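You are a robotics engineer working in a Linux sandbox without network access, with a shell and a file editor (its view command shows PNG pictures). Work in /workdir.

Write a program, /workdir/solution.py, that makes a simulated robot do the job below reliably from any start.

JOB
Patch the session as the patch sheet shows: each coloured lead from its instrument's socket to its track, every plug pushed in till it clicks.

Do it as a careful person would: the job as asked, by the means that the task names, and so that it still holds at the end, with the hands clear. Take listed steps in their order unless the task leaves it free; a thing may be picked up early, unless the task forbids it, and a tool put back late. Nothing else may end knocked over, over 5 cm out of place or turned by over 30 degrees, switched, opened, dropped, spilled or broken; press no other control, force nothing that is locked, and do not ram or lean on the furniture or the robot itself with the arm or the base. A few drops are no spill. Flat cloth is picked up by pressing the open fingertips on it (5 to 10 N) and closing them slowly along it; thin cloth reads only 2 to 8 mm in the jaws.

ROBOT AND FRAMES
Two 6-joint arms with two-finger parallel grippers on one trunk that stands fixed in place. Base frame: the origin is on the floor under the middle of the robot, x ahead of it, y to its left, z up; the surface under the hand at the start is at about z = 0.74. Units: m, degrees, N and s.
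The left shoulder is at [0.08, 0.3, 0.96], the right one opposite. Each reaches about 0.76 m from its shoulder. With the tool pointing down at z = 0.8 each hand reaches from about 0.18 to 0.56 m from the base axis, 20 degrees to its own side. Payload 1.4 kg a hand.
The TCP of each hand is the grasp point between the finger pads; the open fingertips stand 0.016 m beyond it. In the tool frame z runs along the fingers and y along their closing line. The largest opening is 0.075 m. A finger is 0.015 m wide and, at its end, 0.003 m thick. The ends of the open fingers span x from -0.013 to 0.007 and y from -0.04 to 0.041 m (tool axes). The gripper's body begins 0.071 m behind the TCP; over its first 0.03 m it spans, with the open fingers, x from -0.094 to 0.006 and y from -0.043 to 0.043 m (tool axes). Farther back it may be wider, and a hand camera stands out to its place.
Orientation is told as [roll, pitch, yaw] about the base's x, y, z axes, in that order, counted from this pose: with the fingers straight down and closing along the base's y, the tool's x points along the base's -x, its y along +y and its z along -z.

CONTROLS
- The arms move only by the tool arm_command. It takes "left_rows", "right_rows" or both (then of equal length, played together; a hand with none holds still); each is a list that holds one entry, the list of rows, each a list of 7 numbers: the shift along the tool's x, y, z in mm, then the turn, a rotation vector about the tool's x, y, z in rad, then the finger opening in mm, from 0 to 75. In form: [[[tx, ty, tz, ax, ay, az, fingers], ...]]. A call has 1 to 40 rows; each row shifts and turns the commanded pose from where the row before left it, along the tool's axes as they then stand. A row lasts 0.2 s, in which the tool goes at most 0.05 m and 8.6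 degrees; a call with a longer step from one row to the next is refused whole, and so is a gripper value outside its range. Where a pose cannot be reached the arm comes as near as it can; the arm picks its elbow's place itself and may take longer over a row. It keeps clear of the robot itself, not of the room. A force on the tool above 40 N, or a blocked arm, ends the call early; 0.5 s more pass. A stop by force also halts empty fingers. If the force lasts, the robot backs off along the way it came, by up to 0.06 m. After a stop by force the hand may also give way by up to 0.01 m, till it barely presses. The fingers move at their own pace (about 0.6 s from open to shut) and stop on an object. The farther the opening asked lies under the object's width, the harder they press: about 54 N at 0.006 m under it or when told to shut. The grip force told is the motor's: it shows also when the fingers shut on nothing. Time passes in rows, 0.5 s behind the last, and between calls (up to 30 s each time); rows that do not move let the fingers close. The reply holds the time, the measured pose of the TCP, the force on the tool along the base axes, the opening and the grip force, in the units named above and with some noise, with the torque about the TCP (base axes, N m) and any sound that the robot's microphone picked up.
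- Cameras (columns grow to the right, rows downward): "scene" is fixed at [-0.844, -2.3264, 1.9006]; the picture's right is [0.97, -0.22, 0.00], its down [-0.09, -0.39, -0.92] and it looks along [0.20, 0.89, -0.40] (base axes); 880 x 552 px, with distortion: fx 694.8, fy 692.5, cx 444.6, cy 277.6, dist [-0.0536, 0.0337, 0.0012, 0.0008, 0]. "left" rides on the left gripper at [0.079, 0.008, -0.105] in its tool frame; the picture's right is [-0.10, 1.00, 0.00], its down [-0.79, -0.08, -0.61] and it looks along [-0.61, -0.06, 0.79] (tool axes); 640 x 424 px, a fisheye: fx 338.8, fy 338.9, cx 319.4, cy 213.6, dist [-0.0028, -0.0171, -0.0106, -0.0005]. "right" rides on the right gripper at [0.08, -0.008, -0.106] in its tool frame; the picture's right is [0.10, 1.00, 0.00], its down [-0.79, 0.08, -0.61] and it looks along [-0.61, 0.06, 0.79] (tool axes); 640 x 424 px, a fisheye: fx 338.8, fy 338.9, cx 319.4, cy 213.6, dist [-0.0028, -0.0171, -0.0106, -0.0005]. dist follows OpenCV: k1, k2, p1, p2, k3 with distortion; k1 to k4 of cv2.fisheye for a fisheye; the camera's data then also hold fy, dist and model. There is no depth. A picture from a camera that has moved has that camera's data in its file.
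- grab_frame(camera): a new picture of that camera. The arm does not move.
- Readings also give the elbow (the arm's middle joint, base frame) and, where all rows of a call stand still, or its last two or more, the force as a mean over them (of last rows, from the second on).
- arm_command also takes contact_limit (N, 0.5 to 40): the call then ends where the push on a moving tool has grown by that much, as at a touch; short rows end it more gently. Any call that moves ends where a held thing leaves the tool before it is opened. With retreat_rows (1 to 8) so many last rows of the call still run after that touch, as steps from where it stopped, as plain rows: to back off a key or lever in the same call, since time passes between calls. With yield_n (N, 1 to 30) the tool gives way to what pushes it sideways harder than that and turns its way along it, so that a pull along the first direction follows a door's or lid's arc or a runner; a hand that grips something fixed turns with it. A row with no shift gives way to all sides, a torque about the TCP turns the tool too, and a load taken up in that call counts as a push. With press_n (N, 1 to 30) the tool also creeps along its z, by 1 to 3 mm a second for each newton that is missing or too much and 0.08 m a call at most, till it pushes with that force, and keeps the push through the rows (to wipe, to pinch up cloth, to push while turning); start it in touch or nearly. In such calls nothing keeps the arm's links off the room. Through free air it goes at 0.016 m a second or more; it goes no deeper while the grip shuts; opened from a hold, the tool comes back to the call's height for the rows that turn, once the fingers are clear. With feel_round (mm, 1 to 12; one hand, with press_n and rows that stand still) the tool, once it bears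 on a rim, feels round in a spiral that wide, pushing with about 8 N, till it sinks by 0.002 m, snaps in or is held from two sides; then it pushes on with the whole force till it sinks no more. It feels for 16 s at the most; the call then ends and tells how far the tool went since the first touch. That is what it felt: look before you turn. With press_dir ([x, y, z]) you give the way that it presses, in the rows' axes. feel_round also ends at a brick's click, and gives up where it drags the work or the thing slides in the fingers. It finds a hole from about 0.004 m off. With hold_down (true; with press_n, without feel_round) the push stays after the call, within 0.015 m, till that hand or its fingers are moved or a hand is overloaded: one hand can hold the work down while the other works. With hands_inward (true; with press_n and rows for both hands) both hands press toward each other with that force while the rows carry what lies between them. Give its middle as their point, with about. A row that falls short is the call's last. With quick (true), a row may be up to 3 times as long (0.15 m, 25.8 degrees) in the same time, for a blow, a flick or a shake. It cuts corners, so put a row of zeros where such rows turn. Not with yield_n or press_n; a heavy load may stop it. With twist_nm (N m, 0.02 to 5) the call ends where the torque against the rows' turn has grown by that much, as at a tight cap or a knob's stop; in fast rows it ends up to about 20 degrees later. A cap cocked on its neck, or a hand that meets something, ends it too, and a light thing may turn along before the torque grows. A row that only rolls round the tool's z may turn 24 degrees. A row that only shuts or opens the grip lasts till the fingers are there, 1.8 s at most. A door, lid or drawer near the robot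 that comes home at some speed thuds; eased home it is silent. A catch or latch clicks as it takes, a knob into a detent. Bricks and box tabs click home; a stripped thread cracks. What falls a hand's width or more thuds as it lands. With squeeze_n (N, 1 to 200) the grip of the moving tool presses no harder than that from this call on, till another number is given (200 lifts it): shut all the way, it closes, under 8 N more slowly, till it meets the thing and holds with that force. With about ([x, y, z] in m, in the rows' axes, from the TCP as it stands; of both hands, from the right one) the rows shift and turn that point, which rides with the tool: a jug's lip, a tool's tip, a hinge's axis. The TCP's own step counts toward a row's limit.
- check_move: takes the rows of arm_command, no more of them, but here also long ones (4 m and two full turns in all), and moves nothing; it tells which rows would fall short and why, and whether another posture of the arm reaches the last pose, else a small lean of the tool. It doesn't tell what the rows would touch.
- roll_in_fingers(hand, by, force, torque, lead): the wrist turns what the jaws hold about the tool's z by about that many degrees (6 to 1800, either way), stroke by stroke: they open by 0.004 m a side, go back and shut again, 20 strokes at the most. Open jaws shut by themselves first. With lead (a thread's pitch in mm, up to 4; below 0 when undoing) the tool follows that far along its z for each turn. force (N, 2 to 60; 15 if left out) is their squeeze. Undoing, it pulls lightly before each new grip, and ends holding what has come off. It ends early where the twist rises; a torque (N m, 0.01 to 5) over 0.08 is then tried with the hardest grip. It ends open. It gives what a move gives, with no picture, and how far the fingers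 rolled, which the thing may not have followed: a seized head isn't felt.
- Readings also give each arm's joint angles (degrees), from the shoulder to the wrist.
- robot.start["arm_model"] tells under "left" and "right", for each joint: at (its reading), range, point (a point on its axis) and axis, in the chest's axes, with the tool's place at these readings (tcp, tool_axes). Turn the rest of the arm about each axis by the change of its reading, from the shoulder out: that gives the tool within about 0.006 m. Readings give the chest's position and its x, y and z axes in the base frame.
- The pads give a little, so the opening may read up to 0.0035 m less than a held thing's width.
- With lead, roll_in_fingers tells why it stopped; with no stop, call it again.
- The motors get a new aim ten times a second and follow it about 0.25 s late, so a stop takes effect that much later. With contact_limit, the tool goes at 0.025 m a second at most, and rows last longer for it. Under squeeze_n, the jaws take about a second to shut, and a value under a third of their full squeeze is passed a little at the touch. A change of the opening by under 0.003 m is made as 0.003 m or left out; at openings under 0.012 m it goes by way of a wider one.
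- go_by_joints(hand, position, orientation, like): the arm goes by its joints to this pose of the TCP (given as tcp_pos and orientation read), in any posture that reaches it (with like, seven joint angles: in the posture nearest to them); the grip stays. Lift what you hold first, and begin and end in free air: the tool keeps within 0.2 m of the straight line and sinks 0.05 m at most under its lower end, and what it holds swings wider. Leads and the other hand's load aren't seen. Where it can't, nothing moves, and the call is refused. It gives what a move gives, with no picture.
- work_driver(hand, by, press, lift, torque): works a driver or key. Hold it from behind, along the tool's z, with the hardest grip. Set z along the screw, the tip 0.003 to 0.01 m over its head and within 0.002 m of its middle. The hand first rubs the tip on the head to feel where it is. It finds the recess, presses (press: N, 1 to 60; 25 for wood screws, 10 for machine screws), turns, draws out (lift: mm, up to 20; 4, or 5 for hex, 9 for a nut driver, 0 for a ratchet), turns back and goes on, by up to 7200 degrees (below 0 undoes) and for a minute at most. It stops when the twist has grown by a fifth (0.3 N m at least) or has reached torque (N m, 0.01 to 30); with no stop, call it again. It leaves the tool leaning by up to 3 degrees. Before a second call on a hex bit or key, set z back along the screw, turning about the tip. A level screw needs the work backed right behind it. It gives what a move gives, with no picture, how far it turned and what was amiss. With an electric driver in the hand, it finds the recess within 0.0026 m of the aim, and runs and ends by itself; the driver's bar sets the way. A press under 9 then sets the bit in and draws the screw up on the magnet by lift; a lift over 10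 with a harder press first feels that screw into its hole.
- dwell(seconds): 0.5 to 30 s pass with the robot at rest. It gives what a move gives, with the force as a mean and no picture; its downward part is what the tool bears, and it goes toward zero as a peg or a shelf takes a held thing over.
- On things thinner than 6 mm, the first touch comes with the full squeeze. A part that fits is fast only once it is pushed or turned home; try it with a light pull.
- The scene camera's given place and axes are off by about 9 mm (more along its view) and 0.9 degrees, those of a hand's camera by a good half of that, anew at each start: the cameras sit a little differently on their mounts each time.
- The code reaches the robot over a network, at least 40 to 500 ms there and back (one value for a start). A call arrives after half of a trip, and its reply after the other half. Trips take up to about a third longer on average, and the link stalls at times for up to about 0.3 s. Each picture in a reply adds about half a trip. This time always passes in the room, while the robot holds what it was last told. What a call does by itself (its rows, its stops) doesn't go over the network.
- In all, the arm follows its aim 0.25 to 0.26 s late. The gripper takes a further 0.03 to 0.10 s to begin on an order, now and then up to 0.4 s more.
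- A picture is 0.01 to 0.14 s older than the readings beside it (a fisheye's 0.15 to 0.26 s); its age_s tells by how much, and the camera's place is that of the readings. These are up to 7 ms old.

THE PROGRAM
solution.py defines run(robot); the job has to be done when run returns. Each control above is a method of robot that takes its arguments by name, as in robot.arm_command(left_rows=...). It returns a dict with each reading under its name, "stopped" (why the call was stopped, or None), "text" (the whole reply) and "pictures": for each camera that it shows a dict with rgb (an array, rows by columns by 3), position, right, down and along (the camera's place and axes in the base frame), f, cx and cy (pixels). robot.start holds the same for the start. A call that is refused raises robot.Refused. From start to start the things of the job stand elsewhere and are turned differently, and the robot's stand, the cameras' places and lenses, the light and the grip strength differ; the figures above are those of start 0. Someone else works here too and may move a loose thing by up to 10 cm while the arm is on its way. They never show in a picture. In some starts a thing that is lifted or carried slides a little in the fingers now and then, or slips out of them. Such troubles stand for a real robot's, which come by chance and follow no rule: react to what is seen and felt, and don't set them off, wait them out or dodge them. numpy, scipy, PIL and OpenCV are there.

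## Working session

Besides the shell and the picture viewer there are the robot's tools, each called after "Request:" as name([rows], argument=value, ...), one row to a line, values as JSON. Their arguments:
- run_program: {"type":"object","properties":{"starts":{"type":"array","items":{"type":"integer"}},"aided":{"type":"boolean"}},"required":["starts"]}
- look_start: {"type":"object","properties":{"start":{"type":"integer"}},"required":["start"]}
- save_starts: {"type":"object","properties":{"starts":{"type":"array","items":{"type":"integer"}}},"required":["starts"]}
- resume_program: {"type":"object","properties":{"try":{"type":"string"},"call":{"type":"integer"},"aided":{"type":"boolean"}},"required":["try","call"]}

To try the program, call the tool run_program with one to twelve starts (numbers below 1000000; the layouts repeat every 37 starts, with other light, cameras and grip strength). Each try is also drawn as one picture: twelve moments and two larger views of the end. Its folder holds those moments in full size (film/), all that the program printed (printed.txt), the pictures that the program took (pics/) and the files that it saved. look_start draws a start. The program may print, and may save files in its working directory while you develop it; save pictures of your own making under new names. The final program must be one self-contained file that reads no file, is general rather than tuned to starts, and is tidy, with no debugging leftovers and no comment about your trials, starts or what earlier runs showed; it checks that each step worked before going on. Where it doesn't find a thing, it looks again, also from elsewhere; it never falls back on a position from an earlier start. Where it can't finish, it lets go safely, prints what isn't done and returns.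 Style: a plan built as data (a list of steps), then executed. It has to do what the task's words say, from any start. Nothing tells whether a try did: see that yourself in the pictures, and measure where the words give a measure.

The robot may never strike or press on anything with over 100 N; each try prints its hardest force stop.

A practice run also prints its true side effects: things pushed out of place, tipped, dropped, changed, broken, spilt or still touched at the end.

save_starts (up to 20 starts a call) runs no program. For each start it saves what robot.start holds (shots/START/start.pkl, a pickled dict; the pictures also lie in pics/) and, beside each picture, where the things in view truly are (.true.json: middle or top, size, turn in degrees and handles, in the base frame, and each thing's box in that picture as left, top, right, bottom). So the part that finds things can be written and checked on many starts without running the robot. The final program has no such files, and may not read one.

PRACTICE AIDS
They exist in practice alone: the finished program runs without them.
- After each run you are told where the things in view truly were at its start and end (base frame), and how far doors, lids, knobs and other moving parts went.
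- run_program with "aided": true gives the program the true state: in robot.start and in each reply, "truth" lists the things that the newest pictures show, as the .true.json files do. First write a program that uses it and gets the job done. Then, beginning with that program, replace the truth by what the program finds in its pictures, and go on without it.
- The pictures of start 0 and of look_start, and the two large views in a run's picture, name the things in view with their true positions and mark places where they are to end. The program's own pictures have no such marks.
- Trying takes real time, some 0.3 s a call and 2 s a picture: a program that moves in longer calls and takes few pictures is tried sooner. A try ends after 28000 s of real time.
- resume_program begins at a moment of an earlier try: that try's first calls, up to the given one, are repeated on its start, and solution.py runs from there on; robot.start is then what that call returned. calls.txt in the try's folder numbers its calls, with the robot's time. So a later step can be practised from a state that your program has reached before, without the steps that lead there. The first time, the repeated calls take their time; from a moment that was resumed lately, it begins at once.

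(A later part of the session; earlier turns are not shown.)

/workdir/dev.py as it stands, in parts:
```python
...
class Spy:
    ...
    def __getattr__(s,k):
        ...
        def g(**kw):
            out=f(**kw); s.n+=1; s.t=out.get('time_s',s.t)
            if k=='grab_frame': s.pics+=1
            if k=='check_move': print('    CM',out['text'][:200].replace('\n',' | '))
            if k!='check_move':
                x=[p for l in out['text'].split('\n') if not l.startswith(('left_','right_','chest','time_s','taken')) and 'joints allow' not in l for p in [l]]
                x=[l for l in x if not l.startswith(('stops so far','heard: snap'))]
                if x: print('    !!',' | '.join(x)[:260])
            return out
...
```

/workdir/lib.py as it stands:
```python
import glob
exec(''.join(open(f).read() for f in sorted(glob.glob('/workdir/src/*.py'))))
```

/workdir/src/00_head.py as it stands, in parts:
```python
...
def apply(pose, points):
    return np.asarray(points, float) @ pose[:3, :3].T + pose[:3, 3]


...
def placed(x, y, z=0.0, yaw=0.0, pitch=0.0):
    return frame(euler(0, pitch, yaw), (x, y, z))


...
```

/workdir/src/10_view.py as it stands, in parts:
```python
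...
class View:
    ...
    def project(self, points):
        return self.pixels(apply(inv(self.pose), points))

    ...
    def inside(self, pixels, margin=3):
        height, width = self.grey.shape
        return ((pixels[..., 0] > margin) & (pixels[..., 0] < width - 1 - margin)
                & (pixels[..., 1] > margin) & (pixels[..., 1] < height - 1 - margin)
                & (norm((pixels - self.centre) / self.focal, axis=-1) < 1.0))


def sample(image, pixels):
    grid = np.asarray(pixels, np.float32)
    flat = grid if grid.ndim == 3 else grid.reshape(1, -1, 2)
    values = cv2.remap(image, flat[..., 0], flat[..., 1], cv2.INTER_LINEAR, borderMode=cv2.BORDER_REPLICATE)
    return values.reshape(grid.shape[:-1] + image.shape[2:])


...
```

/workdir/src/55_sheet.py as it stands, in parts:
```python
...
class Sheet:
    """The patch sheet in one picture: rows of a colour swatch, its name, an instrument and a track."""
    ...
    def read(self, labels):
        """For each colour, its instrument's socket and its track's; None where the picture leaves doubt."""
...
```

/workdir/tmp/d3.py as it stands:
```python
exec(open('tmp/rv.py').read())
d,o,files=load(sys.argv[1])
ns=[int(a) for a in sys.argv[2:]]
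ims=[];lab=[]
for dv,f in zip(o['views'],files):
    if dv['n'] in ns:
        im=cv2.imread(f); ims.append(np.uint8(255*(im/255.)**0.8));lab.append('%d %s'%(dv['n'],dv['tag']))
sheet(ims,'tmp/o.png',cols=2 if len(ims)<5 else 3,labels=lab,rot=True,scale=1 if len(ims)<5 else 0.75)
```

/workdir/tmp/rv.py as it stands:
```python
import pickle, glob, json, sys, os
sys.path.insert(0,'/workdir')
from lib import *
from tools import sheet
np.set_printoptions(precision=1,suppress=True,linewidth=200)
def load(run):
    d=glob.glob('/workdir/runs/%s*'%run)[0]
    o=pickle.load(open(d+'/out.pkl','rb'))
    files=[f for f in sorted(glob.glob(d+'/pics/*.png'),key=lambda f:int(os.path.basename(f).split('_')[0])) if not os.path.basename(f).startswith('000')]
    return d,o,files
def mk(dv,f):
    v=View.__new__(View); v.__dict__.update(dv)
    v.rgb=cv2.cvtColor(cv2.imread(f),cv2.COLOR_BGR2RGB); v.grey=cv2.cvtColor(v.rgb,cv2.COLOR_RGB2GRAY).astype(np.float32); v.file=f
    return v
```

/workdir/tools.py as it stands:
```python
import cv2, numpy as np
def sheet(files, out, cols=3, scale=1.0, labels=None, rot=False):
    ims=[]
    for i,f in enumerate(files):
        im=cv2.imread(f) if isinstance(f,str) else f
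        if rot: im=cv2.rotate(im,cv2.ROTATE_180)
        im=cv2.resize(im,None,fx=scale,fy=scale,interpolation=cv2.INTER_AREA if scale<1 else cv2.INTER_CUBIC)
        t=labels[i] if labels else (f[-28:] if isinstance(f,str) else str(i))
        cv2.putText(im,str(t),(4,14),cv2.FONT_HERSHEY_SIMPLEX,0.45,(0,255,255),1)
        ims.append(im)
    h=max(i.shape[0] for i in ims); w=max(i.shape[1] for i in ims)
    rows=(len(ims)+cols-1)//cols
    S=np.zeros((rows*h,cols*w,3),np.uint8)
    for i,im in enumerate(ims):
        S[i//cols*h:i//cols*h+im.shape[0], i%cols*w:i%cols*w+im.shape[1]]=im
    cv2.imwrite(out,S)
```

Request:
run_program(starts=[0,1,3,5,10,12,16,22])

```text
start 0: the program ran to its end; ended at 1666 s after 601 calls; force stops 0; side effects: none; picture: runs/021_start0/film.png
truly, at the start (base frame, m): red jack lead middle [0.387, 0.155, 0.751]; red jack plug middle [0.49, 0.173, 0.755], turned -92.0 degrees; red jack plug middle [0.488, 0.129, 0.755], turned -92.0 degrees; orange jack lead middle [0.398, -0.446, 0.751]; orange jack plug middle [0.5, -0.423, 0.755], turned -90.0 degrees; orange jack plug middle [0.5, -0.467, 0.755], turned -90.0 degrees; yellow jack lead middle [0.338, 0.009, 0.751]; yellow jack plug middle [0.44, 0.032, 0.755], turned -90.0 degrees; yellow jack plug middle [0.44, -0.012, 0.755], turned -90.0 degrees; green jack lead middle [0.338, -0.23, 0.751]; green jack plug middle [0.44, -0.208, 0.755], turned -90.0 degrees; green jack plug middle [0.44, -0.252, 0.755], turned -90.0 degrees; blue jack lead middle [0.39, 0.247, 0.751]; blue jack plug middle [0.493, 0.265, 0.755], turned -92.0 degrees; blue jack plug middle [0.492, 0.221, 0.755], turned -92.0 degrees; purple jack lead middle [0.398, -0.541,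 0.751]
truly, at the end (base frame, m): red jack lead middle [0.405, -0.007, 0.789]; red jack plug middle [0.504, 0.027, 0.824], turned -90.0 degrees; red jack plug middle [0.504, -0.048, 0.782], turned -90.0 degrees; orange jack lead middle [0.406, -0.01, 0.794]; orange jack plug middle [0.504, -0.023, 0.824], turned -91.0 degrees; orange jack plug middle [0.504, 0.002, 0.782], turned -90.0 degrees; yellow jack lead middle [0.404, -0.11, 0.795]; yellow jack plug middle [0.503, -0.123, 0.824], turned -91.0 degrees; yellow jack plug middle [0.502, -0.098, 0.782], turned -90.0 degrees; green jack lead middle [0.402, -0.211, 0.794]; green jack plug middle [0.503, -0.173, 0.824], turned -90.0 degrees; green jack plug middle [0.501, -0.248, 0.782], turned -90.0 degrees; blue jack lead middle [0.409, -0.188, 0.795]; blue jack plug middle [0.503, -0.223, 0.824], turned -91.0 degrees; blue jack plug middle [0.502, -0.149, 0.782], turned -90.0 degrees; purple jack lead middle [0.408, -0.308, 0.796]

start 1: the program ran to its end; ended at 146 s after 76 calls; force stops 0; side effects: none; picture: runs/021_start1/film.png
truly, at the start (base frame, m): red jack lead middle [0.36, 0.034, 0.751]; red jack plug middle [0.464, 0.034, 0.755], turned -102.0 degrees; red jack plug middle [0.455, -0.009, 0.755], turned -102.0 degrees; orange jack lead middle [0.398, -0.595, 0.751]; orange jack plug middle [0.5, -0.573, 0.755], turned -90.0 degrees; orange jack plug middle [0.5, -0.617, 0.755], turned -90.0 degrees; yellow jack lead middle [0.338, -0.14, 0.751]; yellow jack plug middle [0.44, -0.118, 0.755], turned -90.0 degrees; yellow jack plug middle [0.44, -0.162, 0.755], turned -90.0 degrees; green jack lead middle [0.338, -0.38, 0.751]; green jack plug middle [0.44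, -0.358, 0.755], turned -90.0 degrees; green jack plug middle [0.44, -0.402, 0.755], turned -90.0 degrees; blue jack lead middle [0.38, 0.124, 0.751]; blue jack plug middle [0.484, 0.124, 0.755], turned -102.0 degrees; blue jack plug middle [0.475, 0.081, 0.755], turned -102.0 degrees; purple jack lead middle [0.398, -0.69, 0.751]
truly, at the end (base frame, m): red jack lead middle [0.36, 0.034, 0.751]; red jack plug middle [0.464, 0.034, 0.755], turned -102.0 degrees; red jack plug middle [0.455, -0.009, 0.755], turned -102.0 degrees; orange jack lead middle [0.398, -0.595, 0.751]; orange jack plug middle [0.5, -0.573, 0.755], turned -90.0 degrees; orange jack plug middle [0.5, -0.617, 0.755], turned -90.0 degrees; yellow jack lead middle [0.338, -0.14, 0.751]; yellow jack plug middle [0.44, -0.118, 0.755], turned -90.0 degrees; yellow jack plug middle [0.44, -0.162, 0.755], turned -90.0 degrees; green jack lead middle [0.338, -0.38, 0.751]; green jack plug middle [0.44, -0.358, 0.755], turned -90.0 degrees; green jack plug middle [0.44, -0.402, 0.755], turned -90.0 degrees; blue jack lead middle [0.38, 0.124, 0.751]; blue jack plug middle [0.484, 0.124, 0.755], turned -102.0 degrees; blue jack plug middle [0.475, 0.081, 0.755], turned -102.0 degrees; purple jack lead middle [0.398, -0.69, 0.751]

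start 3: the program ran to its end; ended at 1833 s after 691 calls; force stops 1, the hardest at 40 N; side effects: none; picture: runs/021_start3/film.png
truly, at the start (base frame, m): red jack lead middle [0.398, 0.096, 0.751]; red jack plug middle [0.5, 0.118, 0.755], turned -90.0 degrees; red jack plug middle [0.5, 0.074, 0.755], turned -90.0 degrees; orange jack lead middle [0.398, -0.496, 0.751]; orange jack plug middle [0.5, -0.473, 0.755], turned -90.0 degrees; orange jack plug middle [0.5, -0.517, 0.755], turned -90.0 degrees; yellow jack lead middle [0.338, -0.041, 0.751]; yellow jack plug middle [0.44, -0.018, 0.755], turned -90.0 degrees; yellow jack plug middle [0.44, -0.062, 0.755], turned -90.0 degrees; green jack lead middle [0.338, -0.28, 0.751]; green jack plug middle [0.44, -0.258, 0.755], turned -90.0 degrees; green jack plug middle [0.44, -0.302, 0.755], turned -90.0 degrees; blue jack lead middle [0.398, 0.188, 0.751]; blue jack plug middle [0.5, 0.21, 0.755], turned -90.0 degrees; blue jack plug middle [0.5, 0.166, 0.755], turned -90.0 degrees; purple jack lead middle [0.398, -0.591, 0.751]
truly, at the end (base frame, m): red jack lead middle [0.409, -0.069, 0.786]; red jack plug middle [0.505, -0.029, 0.824], turned -87.0 degrees; red jack plug middle [0.508, -0.104, 0.782], turned -87.0 degrees; orange jack lead middle [0.409, -0.07, 0.793]; orange jack plug middle [0.507, -0.079, 0.824], turned -88.0 degrees; orange jack plug middle [0.506, -0.054, 0.782], turned -87.0 degrees; yellow jack lead middle [0.414, -0.172, 0.794]; yellow jack plug middle [0.512, -0.178, 0.824], turned -87.0 degrees; yellow jack plug middle [0.511, -0.154, 0.782], turned -87.0 degrees; green jack lead middle [0.422, -0.26, 0.781]; green jack plug middle [0.515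, -0.229, 0.824], turned -87.0 degrees; green jack plug middle [0.519, -0.303, 0.782], turned -87.0 degrees; blue jack lead middle [0.415, -0.233, 0.763]; blue jack plug middle [0.495, -0.296, 0.755], turned -129.0 degrees; blue jack plug middle [0.514, -0.204, 0.782], turned -87.0 degrees; purple jack lead middle [0.429, -0.366, 0.794]

start 5: the program ran to its end; ended at 1591 s after 634 calls; force stops 1, the hardest at 40 N; side effects: none; picture: runs/021_start5/film.png
truly, at the start (base frame, m): red jack lead middle [0.329, 0.218, 0.751]; red jack plug middle [0.432, 0.233, 0.755], turned -94.0 degrees; red jack plug middle [0.429, 0.189, 0.755], turned -93.0 degrees; orange jack lead middle [0.348, -0.396, 0.751]; orange jack plug middle [0.45, -0.373, 0.755], turned -90.0 degrees; orange jack plug middle [0.45, -0.417, 0.755], turned -90.0 degrees; yellow jack lead middle [0.288, 0.059, 0.751]; yellow jack plug middle [0.39, 0.082, 0.755], turned -90.0 degrees; yellow jack plug middle [0.39, 0.038, 0.755], turned -90.0 degrees; green jack lead middle [0.288, -0.18, 0.751]; green jack plug middle [0.39, -0.158, 0.755], turned -90.0 degrees; green jack plug middle [0.39, -0.202, 0.755], turned -90.0 degrees; blue jack lead middle [0.334, 0.31, 0.751]; blue jack plug middle [0.438, 0.325, 0.755], turned -94.0 degrees; blue jack plug middle [0.435, 0.281, 0.755], turned -93.0 degrees; purple jack lead middle [0.348, -0.491, 0.751]
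truly, at the end (base frame, m): red jack lead middle [0.357, 0.04, 0.777]; red jack plug middle [0.45, 0.077, 0.824], turned -90.0 degrees; red jack plug middle [0.451, 0.002, 0.782], turned -90.0 degrees; orange jack lead middle [0.352, 0.04, 0.794]; orange jack plug middle [0.45, 0.027, 0.824], turned -90.0 degrees; orange jack plug middle [0.451, 0.052, 0.782], turned -90.0 degrees; yellow jack lead middle [0.352, -0.061, 0.794]; yellow jack plug middle [0.45, -0.073, 0.824], turned -90.0 degrees; yellow jack plug middle [0.451, -0.048, 0.782], turned -90.0 degrees; green jack lead middle [0.35, -0.161, 0.794]; green jack plug middle [0.45, -0.123, 0.824], turned -90.0 degrees; green jack plug middle [0.449, -0.198, 0.782], turned -90.0 degrees; blue jack lead middle [0.356, -0.139, 0.793]; blue jack plug middle [0.45, -0.173, 0.824], turned -91.0 degrees; blue jack plug middle [0.449, -0.098, 0.782], turned -90.0 degrees; purple jack lead middle [0.356, -0.254, 0.796]

start 10: the program ran to its end; ended at 2105 s after 854 calls; force stops 7, the hardest at 49 N; side effects: none; picture: runs/021_start10/film.png
truly, at the start (base frame, m): red jack lead middle [0.267, 0.204, 0.751]; red jack plug middle [0.367, 0.23, 0.755], turned -87.0 degrees; red jack plug middle [0.369, 0.187, 0.755], turned -87.0 degrees; orange jack lead middle [0.298, -0.396, 0.751]; orange jack plug middle [0.4, -0.373, 0.755], turned -90.0 degrees; orange jack plug middle [0.4, -0.417, 0.755], turned -90.0 degrees; yellow jack lead middle [0.238, 0.059, 0.751]; yellow jack plug middle [0.34, 0.082, 0.755], turned -90.0 degrees; yellow jack plug middle [0.34, 0.038, 0.755], turned -90.0 degrees; green jack lead middle [0.238, -0.18, 0.751]; green jack plug middle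 [0.34, -0.158, 0.755], turned -90.0 degrees; green jack plug middle [0.34, -0.202, 0.755], turned -90.0 degrees; blue jack lead middle [0.262, 0.296, 0.751]; blue jack plug middle [0.363, 0.322, 0.755], turned -87.0 degrees; blue jack plug middle [0.365, 0.278, 0.755], turned -87.0 degrees; purple jack lead middle [0.298, -0.491, 0.751]
truly, at the end (base frame, m): red jack lead middle [0.339, 0.065, 0.804]; red jack plug middle [0.401, 0.077, 0.824], turned -90.0 degrees; red jack plug middle [0.401, 0.002, 0.782], turned -90.0 degrees; orange jack lead middle [0.286, 0.072, 0.773]; orange jack plug middle [0.4, 0.052, 0.782], turned -90.0 degrees; orange jack plug middle [0.336, 0.088, 0.804], turned -36.0 degrees; yellow jack lead middle [0.303, -0.06, 0.793]; yellow jack plug middle [0.4, -0.073, 0.824], turned -91.0 degrees; yellow jack plug middle [0.401, -0.048, 0.782], turned -90.0 degrees; green jack lead middle [0.301, -0.158, 0.791]; green jack plug middle [0.401, -0.123, 0.824], turned -90.0 degrees; green jack plug middle [0.4, -0.198, 0.782], turned -90.0 degrees; blue jack lead middle [0.295, -0.117, 0.761]; blue jack plug middle [0.4, -0.098, 0.782], turned -90.0 degrees; blue jack plug middle [0.374, -0.082, 0.755], turned -46.0 degrees; purple jack lead middle [0.307, -0.254, 0.796]

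start 12: the program ran to its end; ended at 3156 s after 1132 calls; force stops 6, the hardest at 46 N; side effects: none; picture: runs/021_start12/film.png
truly, at the start (base frame, m): red jack lead middle [0.278, 0.01, 0.751]; red jack plug middle [0.38, 0.032, 0.755], turned -90.0 degrees; red jack plug middle [0.38, -0.012, 0.755], turned -89.0 degrees; orange jack lead middle [0.298, -0.595, 0.751]; orange jack plug middle [0.4, -0.573, 0.755], turned -90.0 degrees; orange jack plug middle [0.4, -0.617, 0.755], turned -90.0 degrees; yellow jack lead middle [0.238, -0.14, 0.751]; yellow jack plug middle [0.34, -0.118, 0.755], turned -90.0 degrees; yellow jack plug middle [0.34, -0.162, 0.755], turned -90.0 degrees; green jack lead middle [0.238, -0.38, 0.751]; green jack plug middle [0.34, -0.358, 0.755], turned -90.0 degrees; green jack plug middle [0.34, -0.402, 0.755], turned -90.0 degrees; blue jack lead middle [0.277, 0.102, 0.751]; blue jack plug middle [0.379, 0.124, 0.755], turned -90.0 degrees; blue jack plug middle [0.379, 0.08, 0.755], turned -89.0 degrees; purple jack lead middle [0.298, -0.69, 0.751]
truly, at the end (base frame, m): red jack lead middle [0.321, -0.129, 0.773]; red jack plug middle [0.407, -0.107, 0.824], turned -94.0 degrees; red jack plug middle [0.402, -0.182, 0.782], turned -94.0 degrees; orange jack lead middle [0.304, -0.149, 0.793]; orange jack plug middle [0.405, -0.132, 0.782], turned -94.0 degrees; orange jack plug middle [0.404, -0.157, 0.824], turned -94.0 degrees; yellow jack lead middle [0.299, -0.239, 0.794]; yellow jack plug middle [0.397, -0.257, 0.824], turned -94.0 degrees; yellow jack plug middle [0.398, -0.232, 0.782], turned -93.0 degrees; green jack lead middle [0.292, -0.337, 0.794]; green jack plug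 middle [0.394, -0.307, 0.824], turned -94.0 degrees; green jack plug middle [0.389, -0.382, 0.782], turned -94.0 degrees; blue jack lead middle [0.3, -0.315, 0.794]; blue jack plug middle [0.391, -0.357, 0.824], turned -94.0 degrees; blue jack plug middle [0.396, -0.282, 0.782], turned -93.0 degrees; purple jack lead middle [0.287, -0.43, 0.785]

start 16: the program ran to its end; ended at 1676 s after 658 calls; force stops 5, the hardest at 46 N; side effects: none; picture: runs/021_start16/film.png
truly, at the start (base frame, m): red jack lead middle [0.321, 0.168, 0.751]; red jack plug middle [0.424, 0.179, 0.755], turned -96.0 degrees; red jack plug middle [0.42, 0.135, 0.755], turned -96.0 degrees; orange jack lead middle [0.348, -0.446, 0.751]; orange jack plug middle [0.45, -0.423, 0.755], turned -90.0 degrees; orange jack plug middle [0.45, -0.467, 0.755], turned -90.0 degrees; yellow jack lead middle [0.288, 0.009, 0.751]; yellow jack plug middle [0.39, 0.032, 0.755], turned -90.0 degrees; yellow jack plug middle [0.39, -0.012, 0.755], turned -90.0 degrees; green jack lead middle [0.288, -0.23, 0.751]; green jack plug middle [0.39, -0.208, 0.755], turned -90.0 degrees; green jack plug middle [0.39, -0.252, 0.755], turned -90.0 degrees; blue jack lead middle [0.33, 0.259, 0.751]; blue jack plug middle [0.434, 0.27, 0.755], turned -96.0 degrees; blue jack plug middle [0.429, 0.226, 0.755], turned -96.0 degrees; purple jack lead middle [0.348, -0.541, 0.751]
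truly, at the end (base frame, m): red jack lead middle [0.354, 0.011, 0.79]; red jack plug middle [0.456, 0.036, 0.824], turned -96.0 degrees; red jack plug middle [0.45, -0.039, 0.782], turned -96.0 degrees; orange jack lead middle [0.355, 0.01, 0.794]; orange jack plug middle [0.452, -0.014, 0.824], turned -96.0 degrees; orange jack plug middle [0.454, 0.011, 0.782], turned -95.0 degrees; yellow jack lead middle [0.346, -0.092, 0.794]; yellow jack plug middle [0.443, -0.113, 0.824], turned -96.0 degrees; yellow jack plug middle [0.445, -0.089, 0.782], turned -95.0 degrees; green jack lead middle [0.335, -0.264, 0.769]; green jack plug middle [0.43, -0.238, 0.782], turned -96.0 degrees; green jack plug middle [0.413, -0.213, 0.755], turned -45.0 degrees; blue jack lead middle [0.343, -0.172, 0.795]; blue jack plug middle [0.432, -0.213, 0.824], turned -96.0 degrees; blue jack plug middle [0.439, -0.138, 0.782], turned -95.0 degrees; purple jack lead middle [0.331, -0.29, 0.796]

start 22: the program ran to its end; ended at 2074 s after 825 calls; force stops 4, the hardest at 45 N; side effects: none; picture: runs/021_start22/film.png
truly, at the start (base frame, m): red jack lead middle [0.284, 0.059, 0.751]; red jack plug middle [0.387, 0.076, 0.755], turned -92.0 degrees; red jack plug middle [0.385, 0.033, 0.755], turned -92.0 degrees; orange jack lead middle [0.298, -0.545, 0.751]; orange jack plug middle [0.4, -0.523, 0.755], turned -90.0 degrees; orange jack plug middle [0.4, -0.567, 0.755], turned -90.0 degrees; yellow jack lead middle [0.238, -0.09, 0.751]; yellow jack plug middle [0.34, -0.068, 0.755], turned -90.0 degrees; yellow jack plug middle [0.34, -0.112, 0.755], turned -90.0 degrees; green jack lead middle [0.238, -0.33, 0.751]; green jack plug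 middle [0.34, -0.308, 0.755], turned -90.0 degrees; green jack plug middle [0.34, -0.352, 0.755], turned -90.0 degrees; blue jack lead middle [0.287, 0.151, 0.751]; blue jack plug middle [0.39, 0.168, 0.755], turned -92.0 degrees; blue jack plug middle [0.389, 0.124, 0.755], turned -92.0 degrees; purple jack lead middle [0.298, -0.64, 0.751]
truly, at the end (base frame, m): red jack lead middle [0.309, -0.106, 0.775]; red jack plug middle [0.401, -0.073, 0.824], turned -90.0 degrees; red jack plug middle [0.4, -0.148, 0.782], turned -90.0 degrees; orange jack lead middle [0.281, -0.097, 0.762]; orange jack plug middle [0.351, -0.044, 0.755], turned -84.0 degrees; orange jack plug middle [0.4, -0.098, 0.782], turned -90.0 degrees; yellow jack lead middle [0.303, -0.211, 0.793]; yellow jack plug middle [0.4, -0.223, 0.824], turned -91.0 degrees; yellow jack plug middle [0.401, -0.198, 0.782], turned -90.0 degrees; green jack lead middle [0.376, -0.313, 0.797]; green jack plug middle [0.4, -0.348, 0.782], turned -90.0 degrees; green jack plug middle [0.388, -0.321, 0.755], turned -155.0 degrees; blue jack lead middle [0.308, -0.29, 0.794]; blue jack plug middle [0.401, -0.323, 0.824], turned -91.0 degrees; blue jack plug middle [0.401, -0.248, 0.782], turned -90.0 degrees; purple jack lead middle [0.306, -0.403, 0.796]
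```

```bash
cd /workdir; for s in 0 1 3 5 10 12 16 22; do stat -c '%y %n' runs/021_start$s/log.txt | cut -c12-19,36-; done
cat > tmp/sum.sh <<'EOF'
#!/bin/bash
# troubles of a run
grep -E "^\[[0-9]+\] (\w+ plug into [a-z ]+[0-9]:|Not done|Giving|END|inspect)|!!|rearrange|resync" $1/log.txt | sed 's/plug into //; s/instrument socket /U/; s/track /L/; s/(the readings are from.*//; s/the force on the tool passed its limit/force/' | cut -c1-${2:-130}
EOF
chmod +x tmp/sum.sh; for s in 0 1 3 5 16; do echo "== $s"; tmp/sum.sh runs/021_start$s; done
```

```text
04:59:54 runs/021_start0/log.txt
04:08:02 runs/021_start1/log.txt
05:03:57 runs/021_start3/log.txt
04:59:23 runs/021_start5/log.txt
05:05:11 runs/021_start10/log.txt
05:44:36 runs/021_start12/log.txt
04:57:55 runs/021_start16/log.txt
05:02:57 runs/021_start22/log.txt
== 0
[398] orange U2: the fingers did not close on the plug's barrel
[600] inspect []
[600] END calls 600 pics 95 bay (8, -1, 0) seated 14
== 1
[1]     !! head pan, tilt: [-40.9, 64.9]
[2]     !! head pan, tilt: [-40.9, 64.9]
[4]     !! head pan, tilt: [-40.9, 64.9]
[6]     !! head pan, tilt: [-40.9, 64.9]
[8]     !! head pan, tilt: [-40.9, 64.9]
[10]     !! head pan, tilt: [-40.9, 64.9]
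[12]     !! head pan, tilt: [-40.9, 64.9]
[14]     !! head pan, tilt: [-40.9, 64.9]
[16]     !! head pan, tilt: [-40.9, 64.9]
[18]     !! head pan, tilt: [-40.9, 64.9]
[20]     !! head pan, tilt: [-40.9, 64.9]
[22]     !! head pan, tilt: [-40.9, 64.9]
[23]     !! head pan, tilt: [-40.9, 64.9]
[25]     !! head pan, tilt: [-40.9, 64.9]
[27]     !! head pan, tilt: [-40.9, 64.9]
[29]     !! head pan, tilt: [-40.9, 64.9]
[31]     !! head pan, tilt: [-40.9, 64.9]
[33]     !! head pan, tilt: [-40.9, 64.9]
[35]     !! head pan, tilt: [-40.9, 64.9]
[37]     !! head pan, tilt: [-40.9, 64.9]
[38]     !! head pan, tilt: [-40.9, 64.9]
[40]     !! head pan, tilt: [-40.9, 64.9]
[42]     !! head pan, tilt: [-40.9, 64.9]
[44]     !! head pan, tilt: [-40.9, 64.9]
[46]     !! head pan, tilt: [-40.9, 64.9]
[48]     !! head pan, tilt: [-40.9, 64.9]
[50]     !! head pan, tilt: [-40.9, 64.9]
[52]     !! head pan, tilt: [-40.9, 64.9]
[54]     !! head pan, tilt: [-40.9, 64.9]
[56]     !! head pan, tilt: [-40.9, 64.9]
[58]     !! head pan, tilt: [-40.9, 64.9]
[60]     !! head pan, tilt: [-40.9, 64.9]
[62]     !! head pan, tilt: [-40.9, 64.9]
[64]     !! head pan, tilt: [-40.9, 64.9]
[66]     !! head pan, tilt: [-40.9, 64.9]
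[68]     !! head pan, tilt: [-40.9, 64.9]
[70]     !! head pan, tilt: [-40.9, 64.9]
[72]     !! head pan, tilt: [-40.9, 64.9]
[74]     !! head pan, tilt: [-40.9, 64.9]
[75] Giving up: the patch sheet cannot be read
[75] END calls 75 pics 36 bay (1, 0, 0) seated 0
[76]     !! head pan, tilt: [-40.9, 64.9]
[76] Not done: nothing is patched.
== 3
[223] blue U6: the plug did not click
[230] blue U6: no hand gets at the plug
[237] blue U6: no hand gets at the plug
[244] blue U6: no hand gets at the plug
[251] blue U6: no hand gets at the plug
[258] blue U6: no hand gets at the plug
[265] blue U6: no hand gets at the plug
[272] blue U6: no hand gets at the plug
[279] blue U6: no hand gets at the plug
[286] blue U6: no hand gets at the plug
[505]     !! stopped in row 1 (right hand): force at 40 N 
[608] purple L8: the plug did not click
[690] inspect [Step(colour='blue', socket=5)]
[690] END calls 690 pics 126 bay (20, -5, 3) seated 13
[691] Not done: blue U6
== 5
[458]     !! stopped in row 1 (right hand): force at 40 N 
[547] purple L8: the plug does not find its socket
[633] inspect []
[633] END calls 633 pics 99 bay (6, -2, 0) seated 14
== 16
[65]     !! stopped in row 1 (right hand): force at 40 N 
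[66] green L6: the fingers did not close on the plug's barrel
[116]     !! stopped in row 1 (right hand): force at 45 N 
[117] green U5: the fingers did not close on the plug's barrel
[132]     resync right [ -21.7  -34.2  -13.1 -164.7   84.2  -51.1]
[134] green U5: the bay is not where it was
[135]     !! stopped in row 8 (right hand): force at 46 N 
[143] green U5: no hand gets at the plug
[150] green U5: no hand gets at the plug
[157] green U5: no hand gets at the plug
[164] green U5: no hand gets at the plug
[171] green U5: no hand gets at the plug
[178] green U5: no hand gets at the plug
[187] green U5: no hand gets at the plug
[196] green U5: no hand gets at the plug
[526]     !! stopped in row 4 (right hand): force at 43 N 
[526] white U8: the right arm stopped: stopped in row 4 (right hand): force at 43 N 
[540]     !! stopped in row 3 (right hand): force at 40 N 
[540] white U8: the right arm stopped: stopped in row 3 (right hand): force at 40 N 
[657] inspect [Step(colour='green', socket=4)]
[657] END calls 657 pics 133 bay (-7, 9, -5) seated 13
[658] Not done: green U5
```

```bash
cd /workdir && sed -i "s/'chest','time_s','taken'/'chest','time_s','taken','head pan'/" dev.py && sed -i 's/| sed/| grep -v "head pan" | sed/' tmp/sum.sh && grep -h "sheet\|match" runs/021_start1/log.txt | head -12 | cut -c1-170; for s in 0 3 5 10 12 16 22; do echo "== $s $(grep -c '  sheet' runs/021_start$s/log.txt)"; grep -h "match" runs/021_start$s/log.txt | tail -2 | cut -c1-170; done; python3 tmp/d3.py 021_start1 42 44 46 48
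```

```text
[53]   sheet 1.5 5 ['red', 'orange', 'yellow', 'green', 'blue', 'purple', 'white']
[53]   match [0 1 3 4 5 6 7] [0.96, 0.8, 0.87, 0.87, 0.69, 0.9, 0.79] [0.58, 0.38, 0.48, 0.39, 0.32, 0.44, 0.5]
[53]   match [1 0 2 5 3 7 6] [0.96, 0.96, 0.94, 0.91, 0.98, 0.94, 0.98] [0.82, 0.77, 0.8, 0.84, 0.7, 0.81, 0.71]
[59]   sheet 1.0 5 ['red', 'orange', 'yellow', 'green', 'blue', 'purple', 'white']
[59]   match [0 1 3 4 5 6 7] [0.91, 0.72, 0.84, 0.85, 0.64, 0.86, 0.22] [0.56, 0.36, 0.42, 0.41, 0.29, 0.4, 0.32]
[59]   match [1 0 2 5 3 7 6] [0.91, 0.96, 0.92, 0.91, 0.99, 0.93, 0.98] [0.76, 0.76, 0.75, 0.82, 0.69, 0.75, 0.74]
[67]   sheet -1.0 5 ['orange', 'blue', 'purple', 'white']
[71]   sheet 1.5 5 ['red', 'orange', 'yellow', 'green', 'blue', 'purple', 'white']
[71]   match [0 1 3 4 5 6 7] [0.9, 0.7, 0.82, 0.83, 0.63, 0.87, 0.78] [0.5, 0.38, 0.39, 0.4, 0.29, 0.4, 0.48]
[71]   match [1 0 2 5 3 7 6] [0.87, 0.93, 0.84, 0.84, 0.96, 0.9, 0.43] [0.74, 0.78, 0.76, 0.76, 0.71, 0.76, 0.61]
[75] Giving up: the patch sheet cannot be read
== 0 4
[49]   match [0 1 3 4 5 6 7] [0.92, 0.8, 0.91, 0.94, 0.88, 0.94, 0.87] [0.5, 0.41, 0.49, 0.47, 0.41, 0.5, 0.53]
[49]   match [1 0 2 5 3 7 6] [0.93, 0.97, 0.94, 0.94, 0.97, 0.92, 0.96] [0.85, 0.77, 0.88, 0.88, 0.72, 0.8, 0.68]
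== 3 6
[53]   match [0 1 3 4 5 6 7] [0.96, 0.85, 0.92, 0.94, 0.84, 0.91, 0.82] [0.6, 0.46, 0.57, 0.5, 0.4, 0.54, 0.54]
[53]   match [1 0 2 5 3 7 6] [0.95, 0.96, 0.95, 0.96, 0.97, 0.91, 0.95] [0.87, 0.8, 0.87, 0.9, 0.77, 0.78, 0.67]
== 5 2
[45]   match [0 1 3 4 5 6 7] [0.91, 0.84, 0.9, 0.91, 0.78, 0.89, 0.82] [0.51, 0.37, 0.46, 0.42, 0.35, 0.45, 0.49]
[45]   match [1 0 2 5 3 7 6] [0.91, 0.95, 0.91, 0.91, 0.98, 0.84, 0.94] [0.82, 0.79, 0.73, 0.79, 0.72, 0.78, 0.62]
== 10 4
[43]   match [0 1 3 4 5 6 7] [0.9, 0.77, 0.86, 0.88, 0.76, 0.92, 0.88] [0.53, 0.35, 0.47, 0.42, 0.36, 0.46, 0.52]
[43]   match [1 0 2 5 3 7 6] [0.87, 0.93, 0.93, 0.92, 0.98, 0.93, 0.97] [0.87, 0.77, 0.78, 0.86, 0.73, 0.81, 0.68]
== 12 2
[39]   match [0 1 3 4 5 6 7] [0.9, 0.79, 0.83, 0.88, 0.71, 0.86, 0.73] [0.47, 0.37, 0.42, 0.43, 0.32, 0.4, 0.41]
[39]   match [1 0 2 5 3 7 6] [0.87, 0.93, 0.89, 0.86, 0.96, 0.79, 0.9] [0.76, 0.78, 0.7, 0.77, 0.69, 0.7, 0.52]
== 16 2
[45]   match [0 1 3 4 5 6 7] [0.87, 0.79, 0.87, 0.9, 0.74, 0.87, 0.81] [0.56, 0.38, 0.46, 0.45, 0.33, 0.42, 0.48]
[45]   match [1 0 2 5 3 7 6] [0.86, 0.92, 0.87, 0.87, 0.96, 0.79, 0.91] [0.83, 0.75, 0.8, 0.76, 0.74, 0.69, 0.54]
== 22 2
[37]   match [0 1 3 4 5 6 7] [0.95, 0.83, 0.92, 0.93, 0.78, 0.83, 0.79] [0.57, 0.45, 0.53, 0.46, 0.37, 0.48, 0.53]
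[37]   match [1 0 2 5 3 7 6] [0.94, 0.97, 0.96, 0.95, 0.98, 0.95, 0.95] [0.85, 0.8, 0.85, 0.89, 0.76, 0.86, 0.67]
```

View /workdir/tmp/o.png

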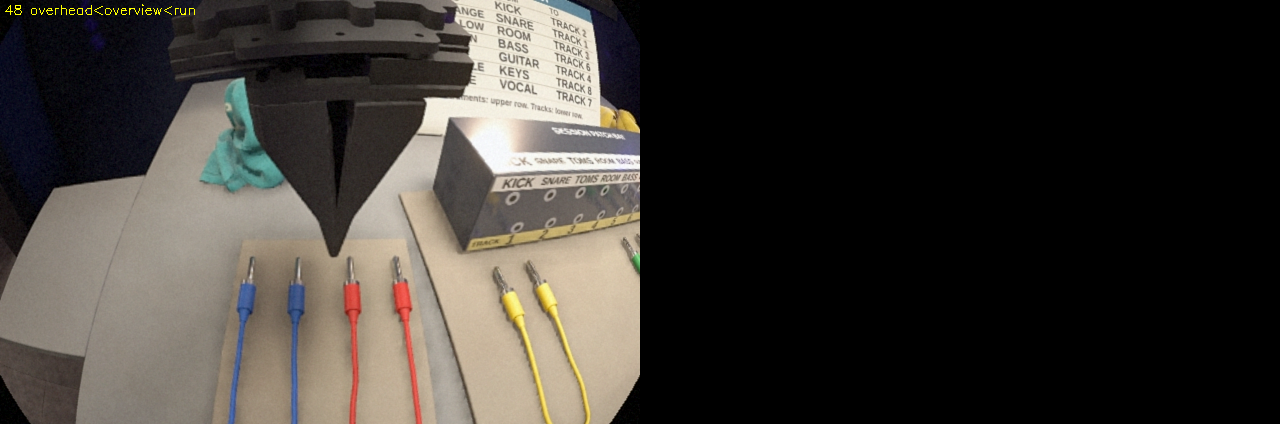

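```bash
cd /workdir && sed -i "s#d=glob.glob('/workdir/runs/%s\*'%run)\[0\]#d=sorted(glob.glob('/workdir/runs/%s*'%run),key=len)[0]#" tmp/rv.py && python3 tmp/d3.py 021_start1 43 45 47 49 51 55
```

```text
(no output)
```

View /workdir/tmp/o.png

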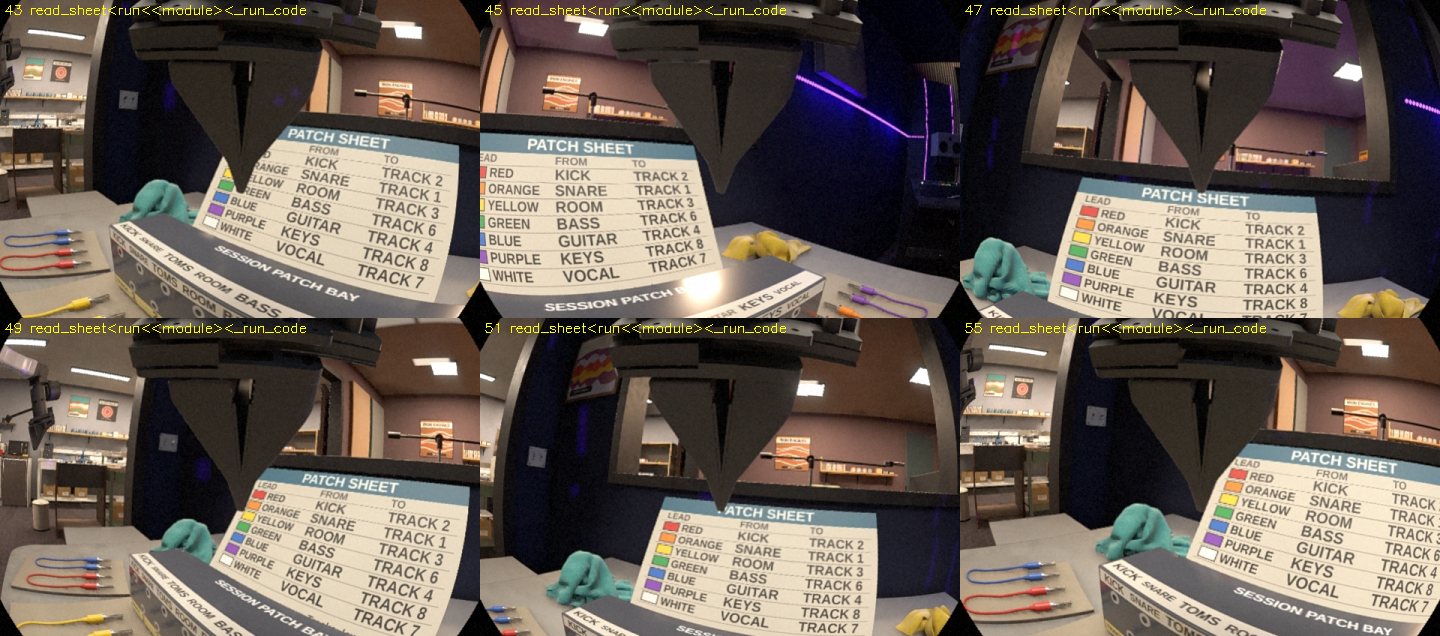

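```bash
cd /workdir && cat > tmp/d6.py <<'EOF'
exec(open('tmp/rv.py').read())
ims=[]
for run,ns in (('021_start1',(41,49,51)),('021_start3',(43,45,47))):
  d,o,files=load(run)
  for dv,f in zip(o['views'],files):
    if dv['n'] in ns:
        v=mk(dv,f); self=Sheet(v,np.eye(4))
        span = np.arange(0.34, -0.34, -0.001)
        y, z = np.meshgrid(span, span[140:-180])
        plane = apply(placed(*self.ahead, self.facing, self.TILT), np.stack([0 * y, y, z], -1))
        pixels = self.view.project(plane)
        rgb = cv2.GaussianBlur(sample(self.view.rgb, pixels), (0, 0), 1.0).astype(np.float32)
        paper = cv2.dilate(cv2.blur(rgb, (3, 3)), np.ones((27, 27), np.uint8))
        ratio = (rgb + 8) / (paper + 8)
        vivid = (np.ptp(ratio, axis=2) > 0.24) & (np.ptp(paper, axis=2) < 0.35 * paper.max(2)) & self.view.inside(pixels)
        vivid = cv2.morphologyEx(np.uint8(vivid), cv2.MORPH_OPEN, np.ones((4, 4), np.uint8))
        im=np.uint8(rgb[...,::-1]).copy(); im[vivid>0]=(255,0,255); ims.append(im[:,120:560])
sheet(ims,'tmp/o.png',cols=3)
EOF
python3 tmp/d6.py
```

```text
(no output)
```

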